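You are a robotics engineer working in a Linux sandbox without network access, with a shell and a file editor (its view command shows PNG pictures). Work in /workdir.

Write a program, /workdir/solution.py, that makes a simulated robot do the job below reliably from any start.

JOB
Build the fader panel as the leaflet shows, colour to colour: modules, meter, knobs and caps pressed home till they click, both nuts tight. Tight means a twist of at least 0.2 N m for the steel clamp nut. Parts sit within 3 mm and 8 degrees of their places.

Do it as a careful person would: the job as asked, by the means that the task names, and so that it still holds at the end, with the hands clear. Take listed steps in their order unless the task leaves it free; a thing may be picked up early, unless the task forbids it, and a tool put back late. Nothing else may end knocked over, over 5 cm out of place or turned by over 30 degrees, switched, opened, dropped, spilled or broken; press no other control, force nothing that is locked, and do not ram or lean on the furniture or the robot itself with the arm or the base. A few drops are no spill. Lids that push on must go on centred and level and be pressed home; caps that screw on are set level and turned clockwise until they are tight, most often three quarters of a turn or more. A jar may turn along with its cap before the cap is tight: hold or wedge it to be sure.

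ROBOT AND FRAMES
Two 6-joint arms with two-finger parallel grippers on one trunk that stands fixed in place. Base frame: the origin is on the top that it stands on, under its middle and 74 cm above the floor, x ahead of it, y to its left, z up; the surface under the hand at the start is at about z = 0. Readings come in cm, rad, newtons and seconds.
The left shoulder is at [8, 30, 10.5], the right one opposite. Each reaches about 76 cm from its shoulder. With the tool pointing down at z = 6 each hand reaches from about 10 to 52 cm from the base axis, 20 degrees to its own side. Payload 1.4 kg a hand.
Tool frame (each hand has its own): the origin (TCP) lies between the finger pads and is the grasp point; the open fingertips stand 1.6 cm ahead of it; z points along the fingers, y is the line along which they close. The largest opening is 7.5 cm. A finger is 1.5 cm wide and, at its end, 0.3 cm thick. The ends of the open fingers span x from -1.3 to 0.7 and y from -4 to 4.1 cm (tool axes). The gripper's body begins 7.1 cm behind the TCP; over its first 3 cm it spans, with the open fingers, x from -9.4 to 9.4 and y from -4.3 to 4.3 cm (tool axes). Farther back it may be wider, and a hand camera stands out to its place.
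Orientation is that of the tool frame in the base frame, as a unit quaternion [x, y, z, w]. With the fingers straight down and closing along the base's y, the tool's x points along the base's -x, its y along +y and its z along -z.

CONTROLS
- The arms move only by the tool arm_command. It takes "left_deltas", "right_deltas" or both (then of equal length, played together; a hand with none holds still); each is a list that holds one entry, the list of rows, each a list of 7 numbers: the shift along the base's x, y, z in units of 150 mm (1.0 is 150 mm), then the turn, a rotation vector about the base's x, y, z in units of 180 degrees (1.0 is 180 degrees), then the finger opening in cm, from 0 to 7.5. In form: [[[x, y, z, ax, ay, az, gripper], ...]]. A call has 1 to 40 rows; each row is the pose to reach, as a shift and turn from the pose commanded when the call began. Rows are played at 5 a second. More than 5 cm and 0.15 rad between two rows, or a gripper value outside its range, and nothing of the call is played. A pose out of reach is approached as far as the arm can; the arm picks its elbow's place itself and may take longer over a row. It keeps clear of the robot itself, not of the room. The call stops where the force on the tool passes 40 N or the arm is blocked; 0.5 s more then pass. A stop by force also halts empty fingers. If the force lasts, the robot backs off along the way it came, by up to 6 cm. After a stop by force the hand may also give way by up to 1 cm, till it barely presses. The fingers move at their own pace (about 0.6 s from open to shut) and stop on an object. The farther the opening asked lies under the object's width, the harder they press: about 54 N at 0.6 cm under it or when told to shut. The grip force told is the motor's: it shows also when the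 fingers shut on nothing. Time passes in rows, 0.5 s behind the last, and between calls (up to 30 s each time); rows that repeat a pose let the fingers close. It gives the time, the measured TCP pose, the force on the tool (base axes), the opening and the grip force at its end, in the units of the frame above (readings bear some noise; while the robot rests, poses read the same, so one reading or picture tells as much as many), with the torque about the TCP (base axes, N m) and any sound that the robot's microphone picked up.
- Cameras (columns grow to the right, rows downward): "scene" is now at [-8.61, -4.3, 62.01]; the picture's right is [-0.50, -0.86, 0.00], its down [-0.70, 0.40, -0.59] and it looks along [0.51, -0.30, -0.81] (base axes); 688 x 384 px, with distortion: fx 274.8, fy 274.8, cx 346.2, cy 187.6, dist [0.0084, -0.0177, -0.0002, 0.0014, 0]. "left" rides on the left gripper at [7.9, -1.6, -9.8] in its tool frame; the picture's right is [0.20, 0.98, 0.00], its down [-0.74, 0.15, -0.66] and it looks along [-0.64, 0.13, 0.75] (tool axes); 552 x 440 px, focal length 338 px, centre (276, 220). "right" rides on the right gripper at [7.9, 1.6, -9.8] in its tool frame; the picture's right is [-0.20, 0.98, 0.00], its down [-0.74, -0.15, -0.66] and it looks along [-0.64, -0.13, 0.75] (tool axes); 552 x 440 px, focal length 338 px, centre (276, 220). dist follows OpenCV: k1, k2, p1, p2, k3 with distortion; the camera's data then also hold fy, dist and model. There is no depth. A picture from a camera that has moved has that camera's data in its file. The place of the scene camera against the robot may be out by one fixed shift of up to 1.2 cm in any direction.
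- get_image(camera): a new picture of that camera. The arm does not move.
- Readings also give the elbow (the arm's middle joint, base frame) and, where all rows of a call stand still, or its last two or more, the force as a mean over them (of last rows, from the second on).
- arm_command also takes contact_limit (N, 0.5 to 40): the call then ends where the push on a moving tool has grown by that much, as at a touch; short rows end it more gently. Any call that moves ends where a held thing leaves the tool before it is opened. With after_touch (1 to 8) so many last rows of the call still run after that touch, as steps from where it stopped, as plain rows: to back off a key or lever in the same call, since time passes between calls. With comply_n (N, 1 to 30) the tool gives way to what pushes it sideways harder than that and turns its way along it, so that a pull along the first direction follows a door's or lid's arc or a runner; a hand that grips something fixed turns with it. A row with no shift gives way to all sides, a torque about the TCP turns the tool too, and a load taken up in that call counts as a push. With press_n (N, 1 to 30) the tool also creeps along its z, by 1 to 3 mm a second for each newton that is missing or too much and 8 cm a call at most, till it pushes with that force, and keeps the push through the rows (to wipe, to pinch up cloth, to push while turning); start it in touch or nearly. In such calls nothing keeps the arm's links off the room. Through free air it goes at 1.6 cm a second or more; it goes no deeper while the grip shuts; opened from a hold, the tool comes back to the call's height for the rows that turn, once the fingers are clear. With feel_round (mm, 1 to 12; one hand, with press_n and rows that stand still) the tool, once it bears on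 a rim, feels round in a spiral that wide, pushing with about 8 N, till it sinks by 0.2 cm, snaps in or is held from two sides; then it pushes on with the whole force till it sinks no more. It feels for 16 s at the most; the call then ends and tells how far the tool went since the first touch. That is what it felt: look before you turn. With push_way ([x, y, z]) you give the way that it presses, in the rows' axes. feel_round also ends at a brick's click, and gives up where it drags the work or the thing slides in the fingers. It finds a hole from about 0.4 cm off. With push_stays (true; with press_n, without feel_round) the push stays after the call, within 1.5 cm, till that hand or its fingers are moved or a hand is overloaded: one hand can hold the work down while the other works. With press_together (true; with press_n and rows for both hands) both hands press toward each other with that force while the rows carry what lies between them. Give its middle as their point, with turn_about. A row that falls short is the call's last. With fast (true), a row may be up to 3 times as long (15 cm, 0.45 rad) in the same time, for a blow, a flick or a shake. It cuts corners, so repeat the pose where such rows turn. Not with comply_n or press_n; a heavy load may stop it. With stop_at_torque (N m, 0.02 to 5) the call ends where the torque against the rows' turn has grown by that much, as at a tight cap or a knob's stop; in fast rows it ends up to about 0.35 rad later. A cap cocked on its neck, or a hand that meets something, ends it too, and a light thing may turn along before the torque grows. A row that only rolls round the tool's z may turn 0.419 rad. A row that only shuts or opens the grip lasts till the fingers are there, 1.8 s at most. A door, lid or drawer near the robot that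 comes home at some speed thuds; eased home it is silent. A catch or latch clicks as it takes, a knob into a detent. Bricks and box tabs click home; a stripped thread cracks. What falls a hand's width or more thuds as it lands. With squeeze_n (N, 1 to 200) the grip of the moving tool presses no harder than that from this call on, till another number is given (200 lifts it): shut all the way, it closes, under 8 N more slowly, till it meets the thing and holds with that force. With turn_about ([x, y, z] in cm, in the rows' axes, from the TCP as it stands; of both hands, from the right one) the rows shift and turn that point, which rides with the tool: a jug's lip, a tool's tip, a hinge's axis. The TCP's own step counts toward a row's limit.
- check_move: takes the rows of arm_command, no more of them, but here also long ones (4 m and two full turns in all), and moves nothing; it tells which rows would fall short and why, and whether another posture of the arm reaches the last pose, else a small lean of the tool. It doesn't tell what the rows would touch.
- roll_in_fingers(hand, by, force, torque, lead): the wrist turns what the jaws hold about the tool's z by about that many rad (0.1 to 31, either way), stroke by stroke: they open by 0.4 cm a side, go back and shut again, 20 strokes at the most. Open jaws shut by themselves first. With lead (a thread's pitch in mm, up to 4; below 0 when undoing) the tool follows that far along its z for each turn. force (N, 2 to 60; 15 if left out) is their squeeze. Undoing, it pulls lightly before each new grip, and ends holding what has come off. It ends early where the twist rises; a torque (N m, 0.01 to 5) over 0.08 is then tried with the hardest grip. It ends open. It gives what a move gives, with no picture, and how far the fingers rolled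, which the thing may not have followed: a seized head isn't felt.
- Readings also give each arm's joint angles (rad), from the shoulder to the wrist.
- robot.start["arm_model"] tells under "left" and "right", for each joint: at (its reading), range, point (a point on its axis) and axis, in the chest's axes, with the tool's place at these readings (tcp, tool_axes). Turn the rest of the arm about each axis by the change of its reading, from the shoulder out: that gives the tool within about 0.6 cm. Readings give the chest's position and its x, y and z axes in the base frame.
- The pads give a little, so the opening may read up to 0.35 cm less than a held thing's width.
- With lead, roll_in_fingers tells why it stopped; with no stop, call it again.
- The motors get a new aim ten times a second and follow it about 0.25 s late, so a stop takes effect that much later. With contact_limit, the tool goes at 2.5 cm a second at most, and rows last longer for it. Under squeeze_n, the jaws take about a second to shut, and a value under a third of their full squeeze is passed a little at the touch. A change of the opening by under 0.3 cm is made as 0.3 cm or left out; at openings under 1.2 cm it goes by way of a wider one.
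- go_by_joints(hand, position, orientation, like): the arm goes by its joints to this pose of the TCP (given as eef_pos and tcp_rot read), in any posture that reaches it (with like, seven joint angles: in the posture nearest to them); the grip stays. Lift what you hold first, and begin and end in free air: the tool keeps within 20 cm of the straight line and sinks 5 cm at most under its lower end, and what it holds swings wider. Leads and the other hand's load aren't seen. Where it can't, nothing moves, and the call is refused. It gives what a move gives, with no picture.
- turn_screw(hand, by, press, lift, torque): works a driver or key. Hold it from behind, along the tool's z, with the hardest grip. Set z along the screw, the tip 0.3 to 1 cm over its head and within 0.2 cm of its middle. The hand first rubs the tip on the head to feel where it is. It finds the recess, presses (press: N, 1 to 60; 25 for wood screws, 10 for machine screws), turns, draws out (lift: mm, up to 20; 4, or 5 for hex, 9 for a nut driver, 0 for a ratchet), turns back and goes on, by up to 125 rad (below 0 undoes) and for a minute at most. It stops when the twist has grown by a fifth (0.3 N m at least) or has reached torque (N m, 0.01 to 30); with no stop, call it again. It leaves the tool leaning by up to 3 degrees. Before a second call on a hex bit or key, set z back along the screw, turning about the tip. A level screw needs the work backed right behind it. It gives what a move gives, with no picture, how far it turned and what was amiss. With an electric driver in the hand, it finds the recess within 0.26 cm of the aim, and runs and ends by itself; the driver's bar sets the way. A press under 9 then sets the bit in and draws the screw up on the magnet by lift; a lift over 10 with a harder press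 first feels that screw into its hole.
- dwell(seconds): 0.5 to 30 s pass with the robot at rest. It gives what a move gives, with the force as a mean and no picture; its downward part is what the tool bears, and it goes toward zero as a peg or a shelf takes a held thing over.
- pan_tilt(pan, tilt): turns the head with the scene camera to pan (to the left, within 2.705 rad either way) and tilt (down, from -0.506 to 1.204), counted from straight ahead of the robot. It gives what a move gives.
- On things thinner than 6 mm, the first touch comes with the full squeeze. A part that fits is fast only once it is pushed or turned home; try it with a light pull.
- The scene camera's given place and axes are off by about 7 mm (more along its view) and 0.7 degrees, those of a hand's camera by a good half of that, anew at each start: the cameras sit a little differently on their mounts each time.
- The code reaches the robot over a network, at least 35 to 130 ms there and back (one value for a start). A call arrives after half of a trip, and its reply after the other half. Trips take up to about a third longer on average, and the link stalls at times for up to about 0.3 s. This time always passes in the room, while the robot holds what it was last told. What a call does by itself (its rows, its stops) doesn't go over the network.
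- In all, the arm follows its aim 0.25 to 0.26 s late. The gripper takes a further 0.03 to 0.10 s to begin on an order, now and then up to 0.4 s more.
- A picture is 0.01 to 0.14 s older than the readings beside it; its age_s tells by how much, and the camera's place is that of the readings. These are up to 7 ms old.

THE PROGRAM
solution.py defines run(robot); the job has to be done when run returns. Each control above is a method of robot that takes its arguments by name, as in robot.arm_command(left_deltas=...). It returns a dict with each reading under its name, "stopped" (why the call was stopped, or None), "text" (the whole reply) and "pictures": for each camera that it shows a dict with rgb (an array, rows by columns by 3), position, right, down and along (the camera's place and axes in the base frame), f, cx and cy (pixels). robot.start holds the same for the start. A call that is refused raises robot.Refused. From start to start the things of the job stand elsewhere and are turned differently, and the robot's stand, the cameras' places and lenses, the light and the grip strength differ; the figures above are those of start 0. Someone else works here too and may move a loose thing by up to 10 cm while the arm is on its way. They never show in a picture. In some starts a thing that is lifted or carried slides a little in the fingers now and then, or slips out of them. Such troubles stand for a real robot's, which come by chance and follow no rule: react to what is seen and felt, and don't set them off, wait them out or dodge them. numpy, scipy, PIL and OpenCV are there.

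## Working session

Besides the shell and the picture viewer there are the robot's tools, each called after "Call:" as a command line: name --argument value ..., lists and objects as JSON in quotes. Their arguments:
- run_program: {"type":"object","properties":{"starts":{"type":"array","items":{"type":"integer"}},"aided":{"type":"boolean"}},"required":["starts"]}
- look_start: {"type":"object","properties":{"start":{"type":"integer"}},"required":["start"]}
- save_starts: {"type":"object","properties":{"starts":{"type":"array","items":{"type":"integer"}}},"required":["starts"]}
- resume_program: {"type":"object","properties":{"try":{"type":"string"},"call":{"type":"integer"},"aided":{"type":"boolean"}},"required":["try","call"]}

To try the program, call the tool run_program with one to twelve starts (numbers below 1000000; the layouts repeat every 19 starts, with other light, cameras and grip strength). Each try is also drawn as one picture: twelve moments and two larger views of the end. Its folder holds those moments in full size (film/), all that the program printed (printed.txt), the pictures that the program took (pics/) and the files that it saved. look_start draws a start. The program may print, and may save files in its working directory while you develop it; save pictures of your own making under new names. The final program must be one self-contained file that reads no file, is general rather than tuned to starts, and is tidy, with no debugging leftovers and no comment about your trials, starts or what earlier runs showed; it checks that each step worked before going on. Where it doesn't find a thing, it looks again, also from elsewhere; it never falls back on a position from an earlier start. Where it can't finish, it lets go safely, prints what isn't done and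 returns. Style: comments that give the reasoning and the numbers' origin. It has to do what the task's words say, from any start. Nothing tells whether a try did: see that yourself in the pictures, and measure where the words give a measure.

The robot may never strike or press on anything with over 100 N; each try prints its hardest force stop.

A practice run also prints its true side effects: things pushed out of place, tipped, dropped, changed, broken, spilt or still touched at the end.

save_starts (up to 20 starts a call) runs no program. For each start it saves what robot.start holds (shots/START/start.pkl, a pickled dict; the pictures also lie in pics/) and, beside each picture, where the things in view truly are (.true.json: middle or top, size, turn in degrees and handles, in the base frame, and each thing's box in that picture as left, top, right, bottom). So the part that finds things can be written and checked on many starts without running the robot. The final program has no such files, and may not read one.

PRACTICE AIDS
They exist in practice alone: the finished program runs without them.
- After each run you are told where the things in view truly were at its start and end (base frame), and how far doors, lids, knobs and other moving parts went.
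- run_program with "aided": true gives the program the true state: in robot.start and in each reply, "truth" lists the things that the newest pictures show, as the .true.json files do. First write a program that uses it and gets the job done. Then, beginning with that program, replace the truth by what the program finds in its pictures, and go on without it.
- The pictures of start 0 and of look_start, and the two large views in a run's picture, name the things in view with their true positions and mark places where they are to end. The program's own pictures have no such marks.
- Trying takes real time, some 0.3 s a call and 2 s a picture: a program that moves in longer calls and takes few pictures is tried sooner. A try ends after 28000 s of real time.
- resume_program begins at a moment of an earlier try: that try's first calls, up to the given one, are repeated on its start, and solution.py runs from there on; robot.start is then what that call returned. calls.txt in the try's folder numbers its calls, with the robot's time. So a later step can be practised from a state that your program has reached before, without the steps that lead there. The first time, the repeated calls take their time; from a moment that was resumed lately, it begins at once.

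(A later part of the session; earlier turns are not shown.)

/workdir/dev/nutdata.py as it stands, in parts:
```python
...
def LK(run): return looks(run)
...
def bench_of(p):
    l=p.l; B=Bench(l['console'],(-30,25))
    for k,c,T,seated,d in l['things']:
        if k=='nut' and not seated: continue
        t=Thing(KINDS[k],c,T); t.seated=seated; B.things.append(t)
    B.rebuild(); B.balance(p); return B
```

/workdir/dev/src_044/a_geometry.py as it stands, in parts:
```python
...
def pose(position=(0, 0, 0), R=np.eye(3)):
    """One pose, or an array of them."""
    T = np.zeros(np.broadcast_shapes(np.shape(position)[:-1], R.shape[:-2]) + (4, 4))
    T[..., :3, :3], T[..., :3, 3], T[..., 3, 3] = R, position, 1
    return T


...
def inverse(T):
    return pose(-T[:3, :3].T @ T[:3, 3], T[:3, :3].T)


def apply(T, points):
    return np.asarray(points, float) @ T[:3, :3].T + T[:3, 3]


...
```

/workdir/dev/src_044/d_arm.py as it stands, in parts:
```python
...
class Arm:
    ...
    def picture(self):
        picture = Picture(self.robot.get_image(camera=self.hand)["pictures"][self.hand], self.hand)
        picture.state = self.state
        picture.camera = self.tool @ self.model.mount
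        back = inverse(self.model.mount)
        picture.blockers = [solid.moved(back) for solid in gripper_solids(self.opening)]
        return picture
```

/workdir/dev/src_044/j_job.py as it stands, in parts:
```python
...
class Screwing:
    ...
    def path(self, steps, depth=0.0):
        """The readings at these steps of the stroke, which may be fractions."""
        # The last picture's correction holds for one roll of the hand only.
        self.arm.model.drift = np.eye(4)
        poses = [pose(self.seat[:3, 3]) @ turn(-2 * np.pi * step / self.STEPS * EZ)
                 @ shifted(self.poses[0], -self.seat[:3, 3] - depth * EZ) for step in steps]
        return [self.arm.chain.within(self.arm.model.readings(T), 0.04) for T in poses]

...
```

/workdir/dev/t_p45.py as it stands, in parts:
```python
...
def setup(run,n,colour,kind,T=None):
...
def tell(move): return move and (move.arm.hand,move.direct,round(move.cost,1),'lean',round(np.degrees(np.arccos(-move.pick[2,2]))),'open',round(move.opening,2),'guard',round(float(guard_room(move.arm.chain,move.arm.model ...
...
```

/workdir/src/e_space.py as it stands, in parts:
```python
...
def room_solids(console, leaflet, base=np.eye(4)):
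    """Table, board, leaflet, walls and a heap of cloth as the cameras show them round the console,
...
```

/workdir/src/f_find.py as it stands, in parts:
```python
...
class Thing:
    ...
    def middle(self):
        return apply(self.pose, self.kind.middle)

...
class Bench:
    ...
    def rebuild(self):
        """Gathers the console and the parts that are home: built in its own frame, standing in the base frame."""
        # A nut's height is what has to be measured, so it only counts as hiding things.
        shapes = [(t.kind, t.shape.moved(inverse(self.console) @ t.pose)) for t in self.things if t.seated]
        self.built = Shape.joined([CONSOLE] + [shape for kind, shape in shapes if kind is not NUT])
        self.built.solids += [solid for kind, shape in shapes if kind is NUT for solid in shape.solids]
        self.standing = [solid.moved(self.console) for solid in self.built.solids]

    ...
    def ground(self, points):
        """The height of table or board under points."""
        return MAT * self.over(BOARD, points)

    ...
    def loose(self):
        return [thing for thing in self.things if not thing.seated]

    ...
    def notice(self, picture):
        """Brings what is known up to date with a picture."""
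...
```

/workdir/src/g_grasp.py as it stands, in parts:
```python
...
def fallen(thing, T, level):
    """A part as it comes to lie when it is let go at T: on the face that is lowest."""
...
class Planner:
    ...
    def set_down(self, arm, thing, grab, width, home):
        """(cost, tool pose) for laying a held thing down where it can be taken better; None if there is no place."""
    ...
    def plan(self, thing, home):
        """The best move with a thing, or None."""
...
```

```bash
cd /workdir; cat src/j_job.py; cat dev/t_p45.py
```

```text
from i_hands import *

# ---------------------------------------------------------------------------
# Putting the parts in.
# ---------------------------------------------------------------------------


class Fitter(Hands):
    # Where a part is aimed at each try, in units of its play: later tries search round the best guess.
    SEARCH = [np.zeros(3)] * 4 + [(1 + k / 8) * rotation(2.4 * k * EZ)[0] for k in range(12)]
    PRESSES = (13, 20, 27, 33)  # N: push fits take up to about 25, and a call stops at 40

    def aim(self, arm, T):
        """Brings the load just above T, by the pictures. Returns its height over it."""
        load, kind = arm.load, arm.load.thing.kind
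        reach = np.abs(kind.feet).max(axis=0) + 1e-6
        # A small part may lean a little, which leaves the last corrections to the wrist with its shorter lever.
        twist = np.minimum(np.array([0.1 / reach[1], 0.1 / reach[0], 0.7 * kind.play / reach.max()]),
                           (2.0 if kind.small else 1.3) * DEG)
        for attempt in range(8):
            self.watch(arm)
            if not load.firm:
                raise Trouble(f"the {load.thing} has shifted in the fingers")
            point = load.hold[:3, 3]
            height = (arm.tool @ load.hold)[2, 3] - T[2, 3]
            landing = arm.model.tool(arm.lowered(arm.here, point, height)) @ load.hold
            miss = max(np.linalg.norm((apply(landing, kind.feet) - apply(T, kind.feet))[:, :2], axis=1).max() / kind.play,
                       np.abs(gap(T, landing)[3:5] / twist[:2]).max() / 1.8)
            say('  aim', round(miss, 1), round(height, 2), gap(T, landing)[:2], gap(T, landing)[3:] / DEG)  # DEV
            # The joints stick and slip by about a millimetre, so the wish for precision is eased by and by.
            if 0.1 < height < 1.0 and miss < 1 + 0.15 * attempt or attempt == 7:
                return height
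            q = arm.reaches(T @ inverse(load.hold), 0.015)
            if q is None:
                raise Trouble(f"the {load.thing} sits too badly in the fingers")
            goal = arm.model.tool(arm.lowered(q, point, -np.clip(height, 0.45, 0.65)))
            if np.linalg.norm(gap(arm.tool, goal)[:3]) > 1.0:
                self.glide(arm, goal)
            arm.settle(goal, (0.8 * kind.play, 0.8 * kind.play, 0.3), twist, point, tries=4)

    def gauge(self, arm):
        """The picture and pose of a load that bears on something, and the height of its highest foot."""
        drift = arm.model.drift
        picture = self.watch(arm, pressing=True)
        T, arm.model.drift = arm.tool @ arm.load.hold, drift
        return picture, T, apply(T, arm.load.thing.kind.feet)[:, 2].max()

    def push(self, arm, T, force):
        """Pushes the load, which is about at T, straight down."""
        q = arm.model.readings(T @ inverse(arm.load.hold))
        arm.command([arm.pushing(arm.here if q is None else q, arm.load.hold[:3, 3], force)], free=False)

    def enter(self, arm, brim, height):
        """Lowers the load on its recess or post. False if it stays on top."""
        load, kind = arm.load, arm.load.thing.kind
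        # Commanded 7 mm past the brim, the arm presses with about 5 N if the part doesn't go in.
        arm.follow([arm.lowered(arm.here, load.hold[:3, 3], share * (height + 0.7)) for share in (0.5, 1)], free=False)
        picture, T, top = self.gauge(arm)
        say(' ## dip', kind.name, gap(brim, T)[:3], round(top - kind.brim, 2), gap(brim, T)[3:] / DEG, arm.force, round(load.farther, 2))  # DEV
        if kind.small and top > kind.brim - 0.25 and np.linalg.norm(gap(brim, T)[:2]) < 2 * kind.play:
            self.push(arm, brim, 12)
            picture, T, top = self.gauge(arm)
            say(' ## firm', kind.name, gap(brim, T)[:3], round(top - kind.brim, 2), gap(brim, T)[3:] / DEG, arm.force)  # DEV
        if top < kind.brim - 0.25:
            return True
        if kind.small and picture.anchored:
            load.touches(picture, T, kind.brim)
        return False

    def slide_home(self, arm, target, clicks):
        """Takes a load that has entered all the way down. False if it sticks or doesn't click."""
        load, kind = arm.load, arm.load.thing.kind
        end = shifted(target, THREAD * EZ) if kind is NUT else target
        if kind not in CAPS:
            arm.follow(arm.line(shifted(end, -0.15 * EZ) @ inverse(load.hold), 0.6) or [arm.here], free=False)
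            self.push(arm, end, 4)
            _, T, top = self.gauge(arm)
            say(' ## slid', kind.name, gap(end, T)[:3], round(top - end[2, 3], 2), gap(end, T)[3:] / DEG, arm.force)  # DEV
            # The catch of a push fit begins 2 mm above its seat.
            if top > end[2, 3] + {BAR: 0.3, NUT: 0.45}.get(kind, 0.6):
                return False
            if kind is NUT and top < end[2, 3] - 0.33:
                # Only when it is upside down does it slide past the start of the thread.
                self.rise(arm, self.HOVER)
                load.turn_over()
                raise Trouble("the nut is upside down")
        if kind not in (BAR, NUT):
            for force in self.PRESSES:
                if arm.clicks == clicks and not arm.reply["stopped"]:
                    self.push(arm, target, force)
                    say('  press', force, arm.force)  # DEV
            if not arm.aim_known:
                arm.relax()
            self.push(arm, target, 1)
            picture, T, top = self.gauge(arm)
            say(' ## home', kind.name, arm.hand, gap(target, T)[:3], round(top - kind.seat, 2), gap(target, T)[3:] / DEG, 'cam', picture.camera[:3, :3].T @ gap(target, T)[:3], round(load.farther, 2))  # DEV
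            if arm.clicks == clicks or top > kind.seat + 0.35:
                return False
            if kind.small and picture.anchored:
                load.touches(picture, T, kind.seat)
                self.farther.setdefault((arm.hand, kind), []).append(load.farther)
        return True

    def put_in(self, arm, target):
        load = arm.load
        thing, kind = load.thing, load.thing.kind
        brim = shifted(target, (kind.brim - kind.seat) * EZ)
        self.travel(arm, raised(arm, arm.model.readings(brim @ inverse(load.hold)), 1.6))
        obstacles, stuck = self.planner.obstacles(), 0
        for offset in self.SEARCH:
            height = self.aim(arm, shifted(brim, kind.play * offset))
            if stuck == 3 or not obstacles.admit(shifted(target, 0.3 * EZ) @ inverse(load.hold), arm.opening + 0.4, 0):
                break
            above, clicks = arm.lowered(arm.here, load.hold[:3, 3], height - 0.55), arm.clicks
            if self.enter(arm, brim, height):
                if self.slide_home(arm, target, clicks):
                    self.let_go(arm, load.width + RELEASE)
                    return self.confirm(arm, thing, shifted(target, THREAD * EZ) if kind is NUT else target)
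                stuck += 1
                arm.follow(arm.line(arm.model.tool(above), 0.6) or [above], free=False)
            else:
                arm.follow([above], free=False)
        raise Trouble(f"the {thing} doesn't go in")

    def confirm(self, arm, thing, target):
        """Checks that a part has stayed in its place after the fingers have left."""
        bench = self.bench
        for again in (False, True):
            if again:
                arm = self.view(apply(target, thing.kind.mark), [picture])
            picture = self.look(arm)
            T = inverse(picture.camera) @ target
            fit = best_fit(picture, thing.shape, T, spread(T, (0.05, 0.05, 0.2), 1.0 * DEG), bench.screens(picture), tries=2)
            miss = gap(target, picture.camera @ fit.T)
            say(' confirm', thing, round(fit.support, 2), fit.count, miss[:3], miss[3:] / DEG)  # DEV
            if fit.support > 0.4 and np.abs(miss[:3]).max() < 0.35:
                bench.seat(thing, target)
                return thing
        bench.leads.append((apply(target, thing.kind.middle), thing.colour or thing.kind))
        raise Trouble(f"the {thing} hasn't stayed in its place")


# ---------------------------------------------------------------------------
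# The nuts.
# ---------------------------------------------------------------------------

THREAD = 0.6  # a nut slides down its stud until it is this far above the bar
PITCH = 0.1  # and then sinks by this much with each turn


class Screwing:
    """A nut on its stud, and the stroke with which an arm turns it: tool poses, clockwise round its axis."""

    STEPS = 48  # to a full turn
    PAD = np.array([0.05, 0, 1.0])  # the point between the pads that is on the nut's axis
    WIDE = 4.6  # the opening that clears the nut on the quick way back
    # N m as read. The joints' friction adds up to 0.1 to the 0.2 that is asked for; the grip slips at 0.8.
    SNUG, TIGHT = 0.28, 0.48

    def __init__(self, job, nut, arm):
        self.job, self.nut, self.heights, self.turns = job, nut, [THREAD], 0.0
        self.seat = pose((*nut.pose[:2, 3], NUT.seat), nut.pose[:3, :3])
        obstacles, best = job.planner.obstacles(nut), -np.inf
        for other, pitch in itertools.product(job.arms, PITCHES[2:-2]):
            R = turned(tool_pose(np.zeros(3), 0, pitch)[:3, :3], self.STEPS)[::-1]
            # The fingertips pass 4 mm over the bar.
            poses = pose(self.seat[:3, 3] + 0.88 * EZ - R @ self.PAD, R)
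            readings = other.model.rough_readings(poses)
            good = other.chain.leeway(readings) > 0.07
            good[good] = [obstacles.room(other, q, self.WIDE) > 0.1 for q in readings[good]]
            runs = np.cumprod([np.roll(good, -k) for k in range(self.STEPS)], axis=0).sum(axis=0)
            merit = runs.max() - abs(pitch) / (4 * DEG) + 4 * (other is arm)
            if runs.max() > 4 and merit > best:
                best, self.arm, self.poses = merit, other, np.roll(poses, -np.argmax(runs), axis=0)[:runs.max()]
        if best == -np.inf:
            raise Trouble("there is no room to turn the nut")
        say(' ring', self.arm.hand, len(self.poses), round(np.degrees(np.arccos(-self.poses[0][2, 2]))))  # DEV

    @property
    def height(self):
        """Over the bar. One picture tells it to a millimetre, so the last five are carried on by the turns."""
        return float(np.median(self.heights[-5:]))

    def path(self, steps, depth=0.0):
        """The readings at these steps of the stroke, which may be fractions."""
        # The last picture's correction holds for one roll of the hand only.
        self.arm.model.drift = np.eye(4)
        poses = [pose(self.seat[:3, 3]) @ turn(-2 * np.pi * step / self.STEPS * EZ)
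                 @ shifted(self.poses[0], -self.seat[:3, 3] - depth * EZ) for step in steps]
        return [self.arm.chain.within(self.arm.model.readings(T), 0.04) for T in poses]

    def take_hold(self, force):
        """Brings the open fingers to the stroke's beginning, measures the nut's height and grips it."""
        arm, job = self.arm, self.job
        if np.linalg.norm(apply(arm.tool, self.PAD) - self.seat[:3, 3] - EZ) > 1.5:
            q = self.path([0])[0]
            job.travel(arm, raised(arm, q, job.HOVER), self.WIDE)
            arm.follow([raised(arm, q, height) for height in (2.4, 1.8, 1.2, 0.6)] + [q])
            job.verify(arm)
        else:
            arm.set_grip(self.WIDE)
            step = np.argmax(np.einsum("nij,ij->n", self.poses[:, :3, :3], arm.tool[:3, :3]))
            arm.follow(self.path(np.linspace(step, 0, step // 3 + 2)[1:]), free=False, fast=True)
            job.verify(arm)
            arm.rest()
        picture = job.look(arm)
        T = inverse(picture.camera) @ self.nut.pose
        fit = best_fit(picture, self.nut.shape, T, spread(T, (0.04, 0.04, 0.25), 1 * DEG), tries=2)
        if fit.support > 0.5 and picture.anchored:
            self.heights.append((picture.camera @ fit.T)[2, 3] - NUT.seat)
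        say('  nut', round(fit.support, 2), round(self.heights[-1], 2), round(self.height, 2), apply(arm.model.mount @ fit.T, (0, 0, 0.75)))  # DEV
        job.bench.seat(self.nut, shifted(self.seat, max(self.height, 0) * EZ))
        arm.settle(self.poses[0], (0.3, 0.3, 0.2), 4 * DEG, self.PAD, tries=2)
        arm.set_grip(0, squeeze_n=force)
        if abs(arm.opening - 2.45) > 0.35:
            raise Trouble("the fingers aren't on the nut")

    def turn(self, first, last, depth=0.0, **options):
        """Turns the gripped nut from one step to another. Returns the clockwise twist that it then bears."""
        arm = self.arm
        rows = int(np.ceil(abs(last - first) / (3 if options.get("fast") else 1)))
        arm.follow(self.path(np.linspace(first, last, rows + 1)[1:], depth), free=False, **options)
        say('  turn', round(last, 1), arm.reply[arm.hand + '_wrist_torque'], arm.force, arm.opening)  # DEV
        self.job.verify(arm)
        turns = (last - first) / self.STEPS
        self.heights, self.turns = [height - PITCH * turns for height in self.heights], self.turns + turns
        return arm.reply[arm.hand + "_wrist_torque"][2]

    def run_down(self):
        """Spins the nut to two turns above the bar with a light grip, which slips before it can strain the thread."""
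        for _ in range(9 * self.STEPS // len(self.poses)):
            # Once the thread has taken, the count of turns is a second guard against going too far.
            if self.height < 0.25 or self.height < 0.42 and self.turns > 4.4:
                return
            self.take_hold(12)
            # While the thread has yet to take, the nut is turned slowly and pushed down with about 3 N.
            starting = self.height > THREAD - 0.06
            self.turns = min(self.turns, 1.0) if starting else self.turns
            self.turn(0, len(self.poses) - 1, 0.15 * (self.height > THREAD - 0.1), fast=not starting)
        raise Trouble("the nut doesn't go down")

    def tighten(self, limit):
        """Turns the nut with the hardest grip, in steps that get shorter as the twist grows, until it bears limit."""
        for _ in range(6 * self.STEPS // len(self.poses)):
            self.take_hold(200)
            at, step = 0.0, 0.5
            while at + step <= len(self.poses) - 1:
                twist, at = self.turn(at, at + step), at + step
                if twist >= limit:
                    if self.height > 0.32:
                        raise Trouble("the nut jams above the bar")
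                    self.heights = [0.0] * 5
                    return
                step = 0.5 if twist > 0.3 else 1 if twist > 0.14 else min(2 * step, 4)
        raise Trouble("the nut doesn't get tight")

    def screw(self, limit=None):
        """Runs the nut down and, given a twist, tightens it; then the hand leaves."""
        for left in (3, 2, 1, 0):
            try:
                self.run_down()
                if limit:
                    self.tighten(limit)
                return
            except Trouble as trouble:
                say('TROUBLE', trouble)  # DEV
                if not left:
                    raise
            finally:
                self.job.let_go(self.arm, self.WIDE)


# ---------------------------------------------------------------------------
# The job.
# ---------------------------------------------------------------------------


class Job(Fitter):
    def __init__(self, robot):
        super().__init__(robot)
        self.done, self.nuts, self.tight = set(), [], False

    def install(self, kind, colour, home):
        """Fetches a part and puts it in; one that lies badly is first laid down better. False if that fails."""
        troubles = 0
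        for _ in range(12):
            try:
                arm = self.take(kind, colour, home)
                target = self.planner.way_home(arm, home) if arm.load.origin.direct and arm.load.firm else None
                if target is None:
                    self.lay_down(arm, home)
                    continue
                thing = self.put_in(arm, target)
            except Trouble as trouble:
                say('TROUBLE', trouble)  # DEV
                self.free_hands(home)
                troubles += 1
                if troubles == 5:
                    break
                continue
            if kind is NUT:
                self.nuts.append(Screwing(self, thing, arm))
                self.robot.snapshot(self, 'screw')  # DEV
                self.nuts[-1].screw(Screwing.SNUG if len(self.nuts) == 2 else None)
            return True
        return False

    def work(self):
        if self.bench is None:  # DEV
            self.survey()
        for step in STEPS:
            # A part that fails gets another turn after the others of its step.
            for part in step * 2:
                kind, colour, x, y = part
                if part not in self.done:
                    self.robot.snapshot(self, f'{colour} {kind.name}')  # DEV
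                    if self.install(kind, colour, self.bench.console @ flat_pose(x, y, kind.seat)):
                        self.done.add(part)
            if not self.done.issuperset(step):
                raise Trouble("the leaflet's next step can't be begun")
            if len(self.nuts) == 2 and not self.tight:
                # Only now that both are down: one nut alone would lever the bar up over the modules' edge.
                for nut in self.nuts:
                    nut.screw(Screwing.TIGHT)
                self.tight = True

    def withdraw(self):
        """Leaves both hands empty and clear of the work."""
        if self.bench:
            self.free_hands(self.bench.console)
            for arm in self.arms * 2:
                if not arm.parked:
                    with contextlib.suppress(Trouble):
                        self.park(arm)

    def undone(self):
        names = [f"{colour or ''} {kind.name}".strip() for step in STEPS for kind, colour, *place in step
                 if (kind, colour, *place) not in self.done]
        return names + ["tightening the nuts"] * (not self.tight)


def run(robot):
    job = Job(robot)
    try:
        job.work()
    except (Trouble, robot.Refused) as trouble:
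        print("Stopped:", trouble)
    finally:
        job.withdraw()
    print("Not done: " + ", ".join(job.undone()) if job.undone() else "The panel is built.")
from drive import *
def setup(run,n,colour,kind,T=None):
    job=load_snap(f'/workdir/runs/{run}/snap_{n}.pkl'); kind=KINDS[kind]
    part=[p for st in STEPS for p in st if p[0] is kind and p[1]==colour][0]
    home=job.bench.console@flat_pose(part[2],part[3],kind.seat)
    things=[t for t in job.bench.all_of(kind,colour) if not t.seated]
    if not things:
        from t_g8 import loads
        for l in loads(f'/workdir/runs/{run}/looks.pkl')[::-1]:
            f=[t for t in l['things'] if t[0]==kind.name and t[1]==colour and not t[3]]
            if l['n']<=n and f: things=[Thing(kind,colour,f[0][2])]; job.bench.things+=things; break
    job.planner.failed=[]
    return job,things[0],home
def tell(move): return move and (move.arm.hand,move.direct,round(move.cost,1),'lean',round(np.degrees(np.arccos(-move.pick[2,2]))),'open',round(move.opening,2),'guard',round(float(guard_room(move.arm.chain,move.arm.model.readings(move.pick),move.opening)),2))
if __name__=='__main__':
  for a in (('044_start3',1607,'green','keycap'),('044_start1',633,'blue','knob')):
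    job,thing,home=setup(*a); print(thing.middle,tell(job.planner.plan(thing,home)))
    for last in (False,True):
      picks=Picks(thing,job.planner.obstacles(thing),(),CANTS,last)
      for arm in job.arms:
        c=picks.cost_for(arm); ok=np.flatnonzero(np.isfinite(c))
        if not len(ok): continue
        room=guard_room(arm.chain,arm.model.rough_readings(picks.poses[ok]),3.0)
        out=[]
        for j in np.argsort(-room)[:400]:
            m=picks.move(arm,ok[j],c[ok[j]])
            if m: out.append((round(room[j],1),round(m.cost,1),round(np.degrees(np.arccos(-m.pick[2,2]))),round(job.planner.set_down_costs(thing.kind,picks.grabs[ok[j]][None]).min(),1)))
            if len(out)>5: break
        print(last,arm.hand,len(ok),out)
```

```bash
cd /workdir; ls runs/ | tail -30; ls runs/044_start3 | head -40; cat dev/drive.py | head -120; cat dev/stub.py; cat dev/stress.py
```

```text
037_start31
037_start32
037_start33
037_start34
038_start32
039_start32
040_start24
041_start24
042_start19
042_start21
042_start27
042_start35
042_start36
042_start37
042_start42
042_start43
043_start38
043_start39
043_start40
043_start41
043_start44
043_start45
043_start46
043_start54
044_start1
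044_start10
044_start11
044_start3
044_start5
044_start6
calls.txt
dev.txt
film
film.png
looks.pkl
moves.pkl
pics
printed.txt
snap_1009.pkl
snap_1059.pkl
snap_1107.pkl
snap_1228.pkl
snap_129.pkl
snap_1395.pkl
snap_1502.pkl
snap_1607.pkl
snap_186.pkl
snap_236.pkl
snap_277.pkl
snap_327.pkl
snap_375.pkl
snap_465.pkl
snap_519.pkl
snap_580.pkl
snap_628.pkl
snap_676.pkl
snap_756.pkl
snap_805.pkl
snap_95.pkl
solution.py
import sys; sys.path[:0]=['/workdir/dev','/workdir/src']
from j_job import *
import base, pickle, traceback, json, copyreg, os
np.set_printoptions(precision=2,suppress=True,linewidth=200,legacy='1.25')
def extra(r): return [l for l in r['text'].split('\n') if not l.startswith(('left_','right_','left joints','right joints','chest','head ','time','stops so far','stopped in'))]
KINDS={k.name:k for k in (MODULE,METER,BAR,NUT,KNOB,FADER,KEY)}
class P(pickle.Pickler):
    def persistent_id(s,o):
        if isinstance(o,Kind): return ('kind',o.name)
        if isinstance(o,Rec): return ('robot',)
        if isinstance(o,Picture): return ('pic',o.camera)
        if isinstance(o,(Shape,Fit)): return ('none',)
class U(pickle.Unpickler):
    def find_class(s,m,n): return super().find_class('j_job' if m=='i_job' else m,n)
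    def persistent_load(s,p): return KINDS[p[1]] if p[0]=='kind' else s.robot if p[0]=='robot' else None
def load_snap(path,R=None):
    u=U(open(path,'rb')); u.robot=R; job=u.load(); B=job.bench; B.frame=CONSOLE.moved(B.console)
    for t in B.things: t.shape=t.kind.shapes[t.colour]; t.views=[]
    for t in B.things:
        if t.seated and t.kind is not NUT: t.pose[2,3]=t.kind.seat
    B.rebuild()
    if not hasattr(B,'leaflet'): B.leaflet=(-30,20)
    if not hasattr(B,'leaflet'): B.leaflet=(-30,20)
    N=Bench(B.console,B.leaflet); B.blocks=N.blocks
    if len(N.cells)!=len(B.cells): B.cells=N.cells; job.views={}
    B.room=room_solids(B.console,B.leaflet,flat_pose(*(sum(a.model.value[Calibration.FOOT][:2] for a in job.arms)*0.4),0))
    B.missed=getattr(B,'missed',None); job.shunned=getattr(job,'shunned',[])
    if not hasattr(job.planner,'failed'): job.planner.failed=[]
    for s in getattr(job,'nuts',[]): s.turns=getattr(s,'turns',0)
    for a in job.arms:
        if a.load: a.load.thing.shape=a.load.thing.kind.shapes[a.load.thing.colour]
    if not hasattr(job,'done'):
        job.farther={}; job.nuts=[]; job.tight=False; job.done=set()
        for a in job.arms: a.clicks=0; del a.model.sightings[12:]
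        for st in STEPS:
            for p in st:
                if any(t.seated and t.kind is p[0] and t.colour==p[1] for t in B.things): job.done.add(p)
    return job
class Rec:
    def __init__(s,robot,n=0): s.r=robot; s.start=robot.start; s.Refused=robot.Refused; s.n=n; s.truth={}; s.t=0; base.REC=s
    def snapshot(s,job,name):
        keep=[a.reply for a in job.arms]
        for a in job.arms: a.reply={k:v for k,v in a.reply.items() if k!='pictures'}
        with open(f'snap_{s.n}.pkl','wb') as f: P(f).dump(job)
        say('=====',name,'cpu',round(time.process_time()))
        if name==open('/workdir/dev/stop.txt').read().strip(): raise Trouble('dev stop')
    def __getattr__(s,name):
        f=getattr(s.r,name)
        def g(**kw):
            s.n+=1; r=f(**kw); s.t=r.get('time_s',s.t)
            for t in r.get('truth') or []: s.truth[t['name']]=t
            if name not in('get_image','check_move') and (extra(r) or r['stopped']): say('   !',name,r['stopped'],extra(r))
            return r
        return g
_look=Scout.look
def look(self,arm,*a,**k):
    p=_look(self,arm,*a,**k)
    with open('looks.pkl','ab') as f: pickle.dump(dict(n=self.robot.n,hand=arm.hand,camera=p.camera,mount=arm.model.mount,opening=arm.opening,anchored=p.anchored,console=self.bench.console,q=arm.q,force=arm.force,
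        load=arm.load and (arm.load.thing.kind.name,arm.load.thing.colour,arm.load.hold,arm.load.usual),things=[(t.kind.name,t.colour,t.pose,t.seated,t.doubt) for t in self.bench.things]),f)
    return p
Scout.look=look
_cmd=Arm.command
def command(self,aims,free=True,**o):
    rec=dict(n=self.robot.n,hand=self.hand,aim0=self.aim.copy(),q0=self.q.copy(),side0=self.side.copy(),aims=np.array(aims),free=free,known=self.aim_known,leads=self.leads.copy(),t0=self.robot.t,o=o)
    r=_cmd(self,aims,free,**o); rec.update(q1=self.q.copy(),t1=self.robot.t,force=self.force,tau=self.chain.weight_torque(self.q),stopped=r['stopped'])
    with open('moves.pkl','ab') as f: pickle.dump(rec,f)
    return r
Arm.command=command
def run(robot):
    R=Rec(robot)
    if robot.start['time_s']<1: job=Job(R)
    else:
        run,n,*rest=open('/workdir/dev/resume.txt').read().split(); R.n=int(n); job=load_snap(f'/workdir/runs/{run}/snap_{n}.pkl',R)
        if rest:
            import importlib; Job.work=importlib.import_module(rest[0]).experiment
    try:
        try: job.work()
        except Trouble as t: say('STOPPED',t,traceback.format_exc()); print('STOPPED',t)
        job.withdraw()
        say('UNDONE',job.undone(),'cpu',round(time.process_time())); print('UNDONE',job.undone())
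    except Exception: say(traceback.format_exc()); print(traceback.format_exc()[-600:])
import os; os.environ['OPENBLAS_NUM_THREADS']='1'
import sys; sys.path[:0]=['/workdir/dev','/workdir/src']
from drive import run
"""Practice only: every part is let fall once on its way, to exercise the recovery."""
from drive import *
import drive
rng=np.random.default_rng(int(os.getcwd().split('start')[1])+1000*int(os.getcwd().split('/')[-1][:3]))
NAMES={'module':'channel module','meter':'needle meter','clamp bar':'module clamp bar','nut':'steel clamp nut','knob':'gain knob','fader cap':'fader cap','keycap':'square keycap'}
STATE=dict(armed=False,lost=False)
CHANCE=dict(module=0.5,meter=0.8,nut=1,knob=1,keycap=1); CHANCE['clamp bar']=0.8; CHANCE['fader cap']=1
def truth_of(kind,colour):
    name=((colour+' ') if colour else '')+NAMES[kind.name]
    return [(np.round(t.get('centre',t.get('top')),1).tolist(),{k:v for k,v in t.items() if k in('turn','yaw','tilt','size')}) for n,t in base.REC.truth.items() if n.startswith(name)]
_cruise=Arm.cruise
def cruise(self,legs):
    if not(self.load and STATE['armed'] and sum(map(len,legs))): return _cruise(self,legs)
    STATE['armed']=False
    follow,rows,width=self.follow,self.rows,self.load.width
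    def cut(path,**o):
        k=int(rng.integers(2,max(3,len(path)-3))); count=[0]
        def opened(aims):
            r=rows(aims)
            for row in r[self.hand+'_deltas'][0]:
                if count[0]>=k: row[6]=min(7.5,width+0.9)
                count[0]+=1
            return r
        self.rows=opened
        follow(path[:k+3],free=False); del self.rows
    self.follow=cut; _cruise(self,legs); del self.follow
    say('DROP',self.load.thing,self.tool[:3,3])
    self.set_grip(0)
    if self.opening>width-0.6: say('  still held')
Arm.cruise=cruise
_find=Scout.find
def find(self,kind,colour,home):
    if STATE['lost']: raise Trouble('given up')
    try: thing=_find(self,kind,colour,home)
    except Trouble:
        STATE['lost']=True; raise
    finally: say('  truth',truth_of(kind,colour))
    return thing
Scout.find=find
Screwing.screw=lambda self,limit=None: None
def work(self):
    if self.bench is None: self.survey()
    for step in STEPS:
        for part in step:
            kind,colour,x,y=part
            if part in self.done or kind in CAPS and (MODULE,colour,0,BAY_Y[colour]) not in self.done or kind is NUT and STEPS[2][0] not in self.done: continue
            if kind is BAR and not self.done.issuperset(STEPS[0]): continue
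            self.robot.snapshot(self,f'{colour} {kind.name}')
            STATE.update(armed=rng.random()<CHANCE[kind.name],lost=False)
            if self.install(kind,colour,self.bench.console@flat_pose(x,y,kind.seat)): self.done.add(part)
            else: say('FAILED',colour,kind.name,truth_of(kind,colour)); self.robot.snapshot(self,'after failure')
Job.work=work
```

```bash
cd /workdir/dev; cat > t_p46.py <<'E'
from t_p45 import *
import time
for a in (('044_start3',1607,'green','keycap'),('044_start1',905,'red','fader cap'),('044_start11',1058,'yellow','knob'),('044_start1',633,'blue','knob')):
    try: job,thing,home=setup(*a)
    except Exception as e: print(a,repr(e)); continue
    print(a,thing.middle,'tilt',round(np.degrees(np.arccos(thing.pose[2,2]))))
    for k in range(4):
        t=time.time(); m=job.planner.plan(thing,home); print('  ',tell(m),'%.1fs'%(time.time()-t))
        if m is None or m.direct: break
        grab=inverse(m.held)@m.pick
        c,tool=job.planner.set_down(m.arm,thing,grab,m.width,home)
        T=tool@inverse(grab); new=fallen(thing,T,float(job.bench.ground(T[None,:3,3])[0]))
        job.bench.things=[x for x in job.bench.things if x is not thing]+[new]; thing=new
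        print('    ->',thing.middle,'tilt',round(np.degrees(np.arccos(thing.pose[2,2]))),round(c,1))
E
python t_p46.py; ls ../runs/044_start11 ../runs/044_start1 | head -60; python t_drops.py 044 | cut -c1-200 | grep -i -E "bar|meter|module"
```

```text
('044_start3', 1607, 'green', 'keycap') [  6.45 -16.03   0.59] tilt 0
   ('right', True, 5.4, 'lean', 12, 'open', 3.5, 'guard', 0.77) 0.0s
('044_start1', 905, 'red', 'fader cap') [13.28  8.62  1.2 ] tilt 90
   ('right', False, 11.6, 'lean', 38, 'open', 2.89, 'guard', 3.79) 8.4s
../runs/044_start1:
calls.txt
dev.txt
film
film.png
looks.pkl
moves.pkl
pics
printed.txt
snap_1224.pkl
snap_131.pkl
snap_1441.pkl
snap_1555.pkl
snap_1603.pkl
snap_1647.pkl
snap_1690.pkl
snap_175.pkl
snap_238.pkl
snap_285.pkl
snap_343.pkl
snap_394.pkl
snap_450.pkl
snap_520.pkl
snap_633.pkl
snap_807.pkl
snap_905.pkl
snap_98.pkl
solution.py

../runs/044_start11:
dev.txt
looks.pkl
moves.pkl
pics
printed.txt
snap_100.pkl
snap_1058.pkl
snap_1108.pkl
snap_1229.pkl
snap_1303.pkl
snap_1434.pkl
snap_145.pkl
snap_1488.pkl
snap_199.pkl
snap_233.pkl
snap_265.pkl
snap_450.pkl
snap_495.pkl
snap_575.pkl
snap_725.pkl
snap_775.pkl
solution.py
044_start1 blue module 188 196 203 238 True troubles 0 [34.4, -0.4, 5.1] -89.0 28
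044_start1 meter 297 314 321 343 True troubles 0 [37.5, -27.7, 6.2] -100.0 0
044_start1 clamp bar 355 374 None 394 False troubles 4 [38.5, -14.3, 5.4] 42.0 17
044_start10 yellow module 162 325 None 325 False troubles 4 [29.5, -10.4, 5.6] 100.0 160
044_start3 yellow module 141 154 163 186 True troubles 0 [35.3, -36.9, 6.5] -84.0 0
044_start5 yellow module 150 154 161 191 True troubles 0 [31.9, -3.1, 6.5] -90.0 0/workdir/dev/t_p46.py:14: RuntimeWarning: invalid value encountered in arccos
  print('    ->',thing.middle,'tilt',round(np.degrees(np.arccos(thing.pose[2,2]))),round(c,1))
Traceback (most recent call last):
  File "/workdir/dev/t_p46.py", line 14, in <module>
    print('    ->',thing.middle,'tilt',round(np.degrees(np.arccos(thing.pose[2,2]))),round(c,1))
                                       ~~~~~^^^^^^^^^^^^^^^^^^^^^^^^^^^^^^^^^^^^^^^^
ValueError: cannot convert float NaN to integer
```

```bash
cd /workdir/dev; sed -i 's/np.arccos(thing.pose\[2,2\])/np.arccos(np.clip(thing.pose[2,2],-1,1))/g' t_p46.py; python t_p46.py; cd ..; sed -n '/===== None clamp bar/,/after failure/p' runs/044_start1/dev.txt | grep -v "   look" | cut -c1-200 | head -40
```

```text
('044_start3', 1607, 'green', 'keycap') [  6.45 -16.03   0.59] tilt 0
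   ('right', True, 5.4, 'lean', 12, 'open', 3.5, 'guard', 0.77) 0.0s
('044_start1', 905, 'red', 'fader cap') [13.28  8.62  1.2 ] tilt 90
   ('right', False, 11.6, 'lean', 38, 'open', 2.89, 'guard', 3.79) 8.7s
    -> [11.47 10.11  0.64] tilt 0 3.7
   ('right', True, 0.1, 'lean', 0, 'open', 3.0, 'guard', 6.63) 0.0s
('044_start11', 1058, 'yellow', 'knob') [38.76 23.26  1.88] tilt 90
   ('left', False, 18.2, 'lean', 0, 'open', 3.26, 'guard', 17.48) 6.2s
    -> [39.09 33.14  1.79] tilt 90 14.7
   ('left', False, 6.6, 'lean', 36, 'open', 3.2, 'guard', 18.05) 0.9s
    -> [39.09 33.14  1.77] tilt 0 2.5
   ('left', True, 0.0, 'lean', 0, 'open', 3.2, 'guard', 15.2) 0.1s
('044_start1', 633, 'blue', 'knob') [  9.58 -23.02   0.79] tilt 90
   ('left', False, 32.4, 'lean', 25, 'open', 2.3, 'guard', 0.14) 0.9s
    -> [21.44  5.04  1.79] tilt 90 14.8
   ('left', False, 6.4, 'lean', 36, 'open', 3.2, 'guard', 16.33) 1.2s
    -> [21.44  5.04  1.77] tilt 0 2.7
   ('right', True, 0.0, 'lean', 0, 'open', 3.2, 'guard', 12.84) 0.2s
343 468s ===== None clamp bar cpu 32
343 468s   truth [([46.5, -13.5, 2.3], {'size': [21.6, 2.0, 0.9], 'yaw': -90.0, 'tilt': 0})]
343 468s  plan clamp bar [ 45.85 -12.64   2.24] 0 0.03 True ('right', True, 0.6, 0, 3.6)
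346 475s   truth [([46.5, -13.5, 2.3], {'size': [21.6, 2.0, 0.9], 'yaw': -90.0, 'tilt': 0})]
346 475s  plan clamp bar [ 45.84 -12.63   2.25] 0 0.05 True ('right', True, 0.3, 0, 3.6)
350 480s  at pick [-0.07 -0.01 -0.03] [1.6 0.1 2.1]
351 481s  gripped 1.95 2.0
355 490s DROP clamp bar [ 37.13 -13.06  12.11]
356 491s TROUBLE the clamp bar has left the fingers
356 491s  inspect [ 37.21 -13.05   4.74]
359 495s  inspect [ 39.81 -12.55   1.44]
362 503s  inspect [ 37.19 -14.3    6.19]
365 514s  inspect [ 39.81 -12.55   1.44]
368 522s  inspect [ 39.81 -12.55   1.44]
371 530s  sweep [ 37.21 -13.05   4.74]
374 537s   truth [([38.5, -14.3, 5.4], {'size': [21.6, 2.0, 0.9], 'yaw': 42.0, 'tilt': 17})]
374 537s  plan clamp bar [ 38.66 -14.02   1.44] 0 0.19 True None
377 547s   truth [([38.5, -14.3, 5.4], {'size': [21.6, 2.0, 0.9], 'yaw': 42.0, 'tilt': 17})]
377 547s  plan clamp bar [ 38.66 -14.02   1.44] 0 0.19 True None
380 552s   truth [([38.5, -14.3, 5.4], {'size': [21.6, 2.0, 0.9], 'yaw': 42.0, 'tilt': 17})]
380 552s  plan clamp bar [ 38.66 -14.02   1.44] 0 0.19 True None
382 557s   truth [([38.5, -14.3, 5.4], {'size': [21.6, 2.0, 0.9], 'yaw': 42.0, 'tilt': 17})]
382 557s  plan clamp bar [ 38.66 -14.02   1.44] 0 0.19 True None
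382 557s TROUBLE no sure way to take the clamp bar
382 557s  sweep [ 37.21 -13.05   4.74]
394 580s   truth [([38.5, -14.3, 5.4], {'size': [21.6, 2.0, 0.9], 'yaw': 42.0, 'tilt': 17})]
394 580s  plan clamp bar [36.72 -9.26  1.44] 0 0.3 True None
394 580s TROUBLE no view of that place
394 580s   truth [([38.5, -14.3, 5.4], {'size': [21.6, 2.0, 0.9], 'yaw': 42.0, 'tilt': 17})]
394 580s  plan clamp bar [36.72 -9.26  1.44] 0 0.3 True None
394 580s TROUBLE no view of that place
394 580s   truth [([38.5, -14.3, 5.4], {'size': [21.6, 2.0, 0.9], 'yaw': 42.0, 'tilt': 17})]
394 580s  plan clamp bar [36.72 -9.26  1.44] 0 0.3 True None
394 580s TROUBLE no view of that place
394 580s FAILED None clamp bar [([38.5, -14.3, 5.4], {'size': [21.6, 2.0, 0.9], 'yaw': 42.0, 'tilt': 17})]
394 580s ===== after failure cpu 50
```

```bash
cd /workdir/dev; cat nutdata.py; cat > t_reg.py <<'E'
"""t_reg.py SRC RUN : replays notice() on all pictures of a run; prints what is known after the survey, and phantoms"""
import sys,os
src,run=sys.argv[1:3]
sys.path[:0]=[src]
import j_job
from nutdata import *
import time
assert src in j_job.__file__
L=LK(run); B=None; total=0; worst=0; seen=set()
for n in sorted(L):
    l=L[n]
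    if l['load'] or not l['things']: continue
    p=picture(run,n,l); p.l=l
    N=bench_of(p)
    if B is None: B=N; B.things=[]; B.room=room_solids(B.console,(-25.3,19.3))
    seated=[t for t in N.things if t.seated]
    for s in seated:
        if not any(t.seated and t.kind is s.kind and np.linalg.norm(t.middle-s.middle)<1 for t in B.things):
            B.things=[t for t in B.things if t.seated or not(t.kind is s.kind and t.colour==s.colour and t.kind is not NUT)]+[s]
    B.rebuild()
    t0=time.process_time(); B.notice(p); dt=time.process_time()-t0; total+=dt; worst=max(worst,dt)
    later=[x for m in sorted(L) for x in L[m]['things']]
    for t in B.loose():
        d=min([np.linalg.norm(apply(x[2],t.kind.middle)-t.middle) for x in later if x[0]==t.kind.name and x[1]==t.colour and not x[3] and x[4]<0.3]+[99])
        key=(str(t),tuple((t.middle/3).round()))
        if d>1.2 and key not in seen: seen.add(key); print(' ',n,'odd',t,t.middle.round(1),round(t.doubt,2),'dist',round(d,1))
print(run,src,'cpu',round(total),'worst',round(worst,1))
E
(for r in 043_start38 043_start40 043_start45; do python t_reg.py /workdir/src $r; done > /tmp/r1.txt 2>&1 &  for r in 043_start38 043_start40 043_start45; do python t_reg.py /workdir/dev/src_044 $r; done > /tmp/r2.txt 2>&1; wait); cat /tmp/r1.txt /tmp/r2.txt
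```

```text
import sys; sys.path[:0]=['/workdir/dev','/workdir/src']
from v import *
def nut_at(mid,tilt,yaw):
    R=rotation(yaw*DEG*EZ)@rotation(tilt*DEG*EY); return pose(np.array(mid)-R@NUT.middle,R)
# run, first, last call, rough middle
SETS={'rim_board':('041_start24',524,818,(40.15,-37.75,2.27)),
      'corner':('042_start19',0,1430,(48.2,22.75,0.95)),
      'rim_corner':('042_start19',1440,1980,(48.35,22.85,1.27)),
      'rim_board2':('042_start19',1995,2500,(20.97,2.09,2.27)),
      'lean23':('042_start35',0,450,(51.15,-43.35,0.9)),
      'lean48':('042_start35',460,822,(51.05,-43.2,1.1)),
      'over':('040_start24',455,505,(55.5,-34.6,0.65)),
      'up19':('042_start19',0,1031,(41.4,-40.3,1.65)),
      'up35':('042_start35',0,346,(32.7,22.6,1.65))}
@functools.lru_cache(None)
def LK(run): return looks(run)
def views(name,far=45):
    run,a,b,mid=SETS[name]; mid=np.array(mid); out=[]
    for n,l in sorted(LK(run).items()):
        d=np.linalg.norm(mid-l['camera'][:3,3])
        if not a<=n<=b or d>far or l['load']: continue
        p=picture(run,n,l); B=Bench(l['console'],(-30,25))
        if not B.clear_view(p,mid+0.8*EZ+1.0*B.AROUND): continue
        p.n,p.d,p.l=n,d,l; out.append(p)
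    return out
def bench_of(p):
    l=p.l; B=Bench(l['console'],(-30,25))
    for k,c,T,seated,d in l['things']:
        if k=='nut' and not seated: continue
        t=Thing(KINDS[k],c,T); t.seated=seated; B.things.append(t)
    B.rebuild(); B.balance(p); return B
Traceback (most recent call last):
  File "/workdir/dev/t_reg.py", line 9, in <module>
    L=LK(run); B=None; total=0; worst=0; seen=set()
  File "/workdir/dev/nutdata.py", line 16, in LK
    def LK(run): return looks(run)
                        ~~~~~^^^^^
  File "/workdir/dev/v.py", line 9, in looks
    with open(f'/workdir/runs/{run}/looks.pkl','rb') as f:
         ~~~~^^^^^^^^^^^^^^^^^^^^^^^^^^^^^^^^^^^^^^^
FileNotFoundError: [Errno 2] No such file or directory: '/workdir/runs/<function run at 0x7fe419797ce0>/looks.pkl'
Traceback (most recent call last):
  File "/workdir/dev/t_reg.py", line 9, in <module>
    L=LK(run); B=None; total=0; worst=0; seen=set()
  File "/workdir/dev/nutdata.py", line 16, in LK
    def LK(run): return looks(run)
                        ~~~~~^^^^^
  File "/workdir/dev/v.py", line 9, in looks
    with open(f'/workdir/runs/{run}/looks.pkl','rb') as f:
         ~~~~^^^^^^^^^^^^^^^^^^^^^^^^^^^^^^^^^^^^^^^
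FileNotFoundError: [Errno 2] No such file or directory: '/workdir/runs/<function run at 0x7fa57e593ce0>/looks.pkl'
Traceback (most recent call last):
  File "/workdir/dev/t_reg.py", line 9, in <module>
    L=LK(run); B=None; total=0; worst=0; seen=set()
  File "/workdir/dev/nutdata.py", line 16, in LK
    def LK(run): return looks(run)
                        ~~~~~^^^^^
  File "/workdir/dev/v.py", line 9, in looks
    with open(f'/workdir/runs/{run}/looks.pkl','rb') as f:
         ~~~~^^^^^^^^^^^^^^^^^^^^^^^^^^^^^^^^^^^^^^^
FileNotFoundError: [Errno 2] No such file or directory: '/workdir/runs/<function run at 0x7f8efb693ce0>/looks.pkl'
Traceback (most recent call last):
  File "/workdir/dev/t_reg.py", line 9, in <module>
    L=LK(run); B=None; total=0; worst=0; seen=set()
  File "/workdir/dev/nutdata.py", line 16, in LK
    def LK(run): return looks(run)
                        ~~~~~^^^^^
  File "/workdir/dev/v.py", line 9, in looks
    with open(f'/workdir/runs/{run}/looks.pkl','rb') as f:
         ~~~~^^^^^^^^^^^^^^^^^^^^^^^^^^^^^^^^^^^^^^^
FileNotFoundError: [Errno 2] No such file or directory: '/workdir/runs/<function run at 0x7f17d16b4680>/looks.pkl'
Traceback (most recent call last):
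  File "/workdir/dev/t_reg.py", line 9, in <module>
    L=LK(run); B=None; total=0; worst=0; seen=set()
  File "/workdir/dev/nutdata.py", line 16, in LK
    def LK(run): return looks(run)
                        ~~~~~^^^^^
  File "/workdir/dev/v.py", line 9, in looks
    with open(f'/workdir/runs/{run}/looks.pkl','rb') as f:
         ~~~~^^^^^^^^^^^^^^^^^^^^^^^^^^^^^^^^^^^^^^^
FileNotFoundError: [Errno 2] No such file or directory: '/workdir/runs/<function run at 0x7ff0da0b4680>/looks.pkl'
Traceback (most recent call last):
  File "/workdir/dev/t_reg.py", line 9, in <module>
    L=LK(run); B=None; total=0; worst=0; seen=set()
  File "/workdir/dev/nutdata.py", line 16, in LK
    def LK(run): return looks(run)
                        ~~~~~^^^^^
  File "/workdir/dev/v.py", line 9, in looks
    with open(f'/workdir/runs/{run}/looks.pkl','rb') as f:
         ~~~~^^^^^^^^^^^^^^^^^^^^^^^^^^^^^^^^^^^^^^^
FileNotFoundError: [Errno 2] No such file or directory: '/workdir/runs/<function run at 0x7fd78e6b4680>/looks.pkl'
```

```bash
cd /workdir/dev; sed -i 's/src,run=sys.argv/src,RUN=sys.argv/; s/LK(run)/LK(RUN)/; s/picture(run,/picture(RUN,/; s/print(run,/print(RUN,/' t_reg.py
export OPENBLAS_NUM_THREADS=1; (for r in 043_start38 043_start40 043_start45; do python t_reg.py /workdir/src $r; done > /tmp/r1.txt 2>&1 &  for r in 043_start38 043_start40 043_start45; do python t_reg.py /workdir/dev/src_044 $r; done > /tmp/r2.txt 2>&1; wait); cat /tmp/r1.txt /tmp/r2.txt
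```

```text
  710 odd red knob [35.7 -7.   6.1] 0.1 dist 50.6
  814 odd yellow knob [ 35.8 -11.6   6.2] 0.09 dist 14.9
  955 odd yellow fader cap [ 27.8 -11.7   6. ] 0.16 dist 47.9
  1045 odd red keycap [24.1 -7.2  6. ] 0.11 dist 23.8
  1118 odd blue keycap [ 24.  -15.6   5.9] 0.09 dist 41.6
043_start38 /workdir/src cpu 43 worst 6.2
  162 odd yellow fader cap [ 33.8 -13.7   1.7] 0.35 dist 36.9
  755 odd red knob [35.2 -8.1  6.1] 0.19 dist 49.9
  795 odd yellow knob [ 35.2 -12.3   6. ] 0.18 dist 34.1
  858 odd red knob [11.7  3.5  0.9] 0.47 dist 57.6
  918 odd red fader cap [27.1 -8.   6.1] 0.19 dist 20.3
  948 odd yellow fader cap [ 27.2 -12.3   6. ] 0.17 dist 40.0
  976 odd blue fader cap [ 27.2 -16.4   6.1] 0.28 dist 33.6
  1005 odd green fader cap [ 27.5 -20.6   6. ] 0.14 dist 39.6
  1038 odd red keycap [23.2 -8.2  5.8] 0.12 dist 31.5
  1075 odd yellow keycap [ 23.3 -12.7   6. ] 0.09 dist 38.1
043_start40 /workdir/src cpu 54 worst 6.9
  822 odd red knob [33.8 -7.   6.1] 0.18 dist 43.2
  856 odd yellow knob [ 33.9 -10.7   6.1] 0.21 dist 24.0
  947 odd blue knob [ 34.  -15.    6.2] 0.12 dist 26.6
  1000 odd green knob [ 33.9 -19.2   6.2] 0.16 dist 27.4
  1054 odd yellow fader cap [ 25.7 -10.9   6.2] 0.2 dist 42.7
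  1173 odd red keycap [21.8 -6.9  5.8] 0.11 dist 40.3
  1209 odd yellow keycap [ 21.8 -11.    5.8] 0.11 dist 46.3
  1298 odd blue keycap [ 22.  -15.4   5.8] 0.13 dist 22.2
  1353 odd green keycap [ 22.  -19.6   5.8] 0.13 dist 26.1
043_start45 /workdir/src cpu 62 worst 6.5
043_start38 /workdir/dev/src_044 cpu 33 worst 2.6
  858 odd red knob [11.7  3.5  0.9] 0.47 dist 57.6
043_start40 /workdir/dev/src_044 cpu 36 worst 3.1
043_start45 /workdir/dev/src_044 cpu 43 worst 2.4
```

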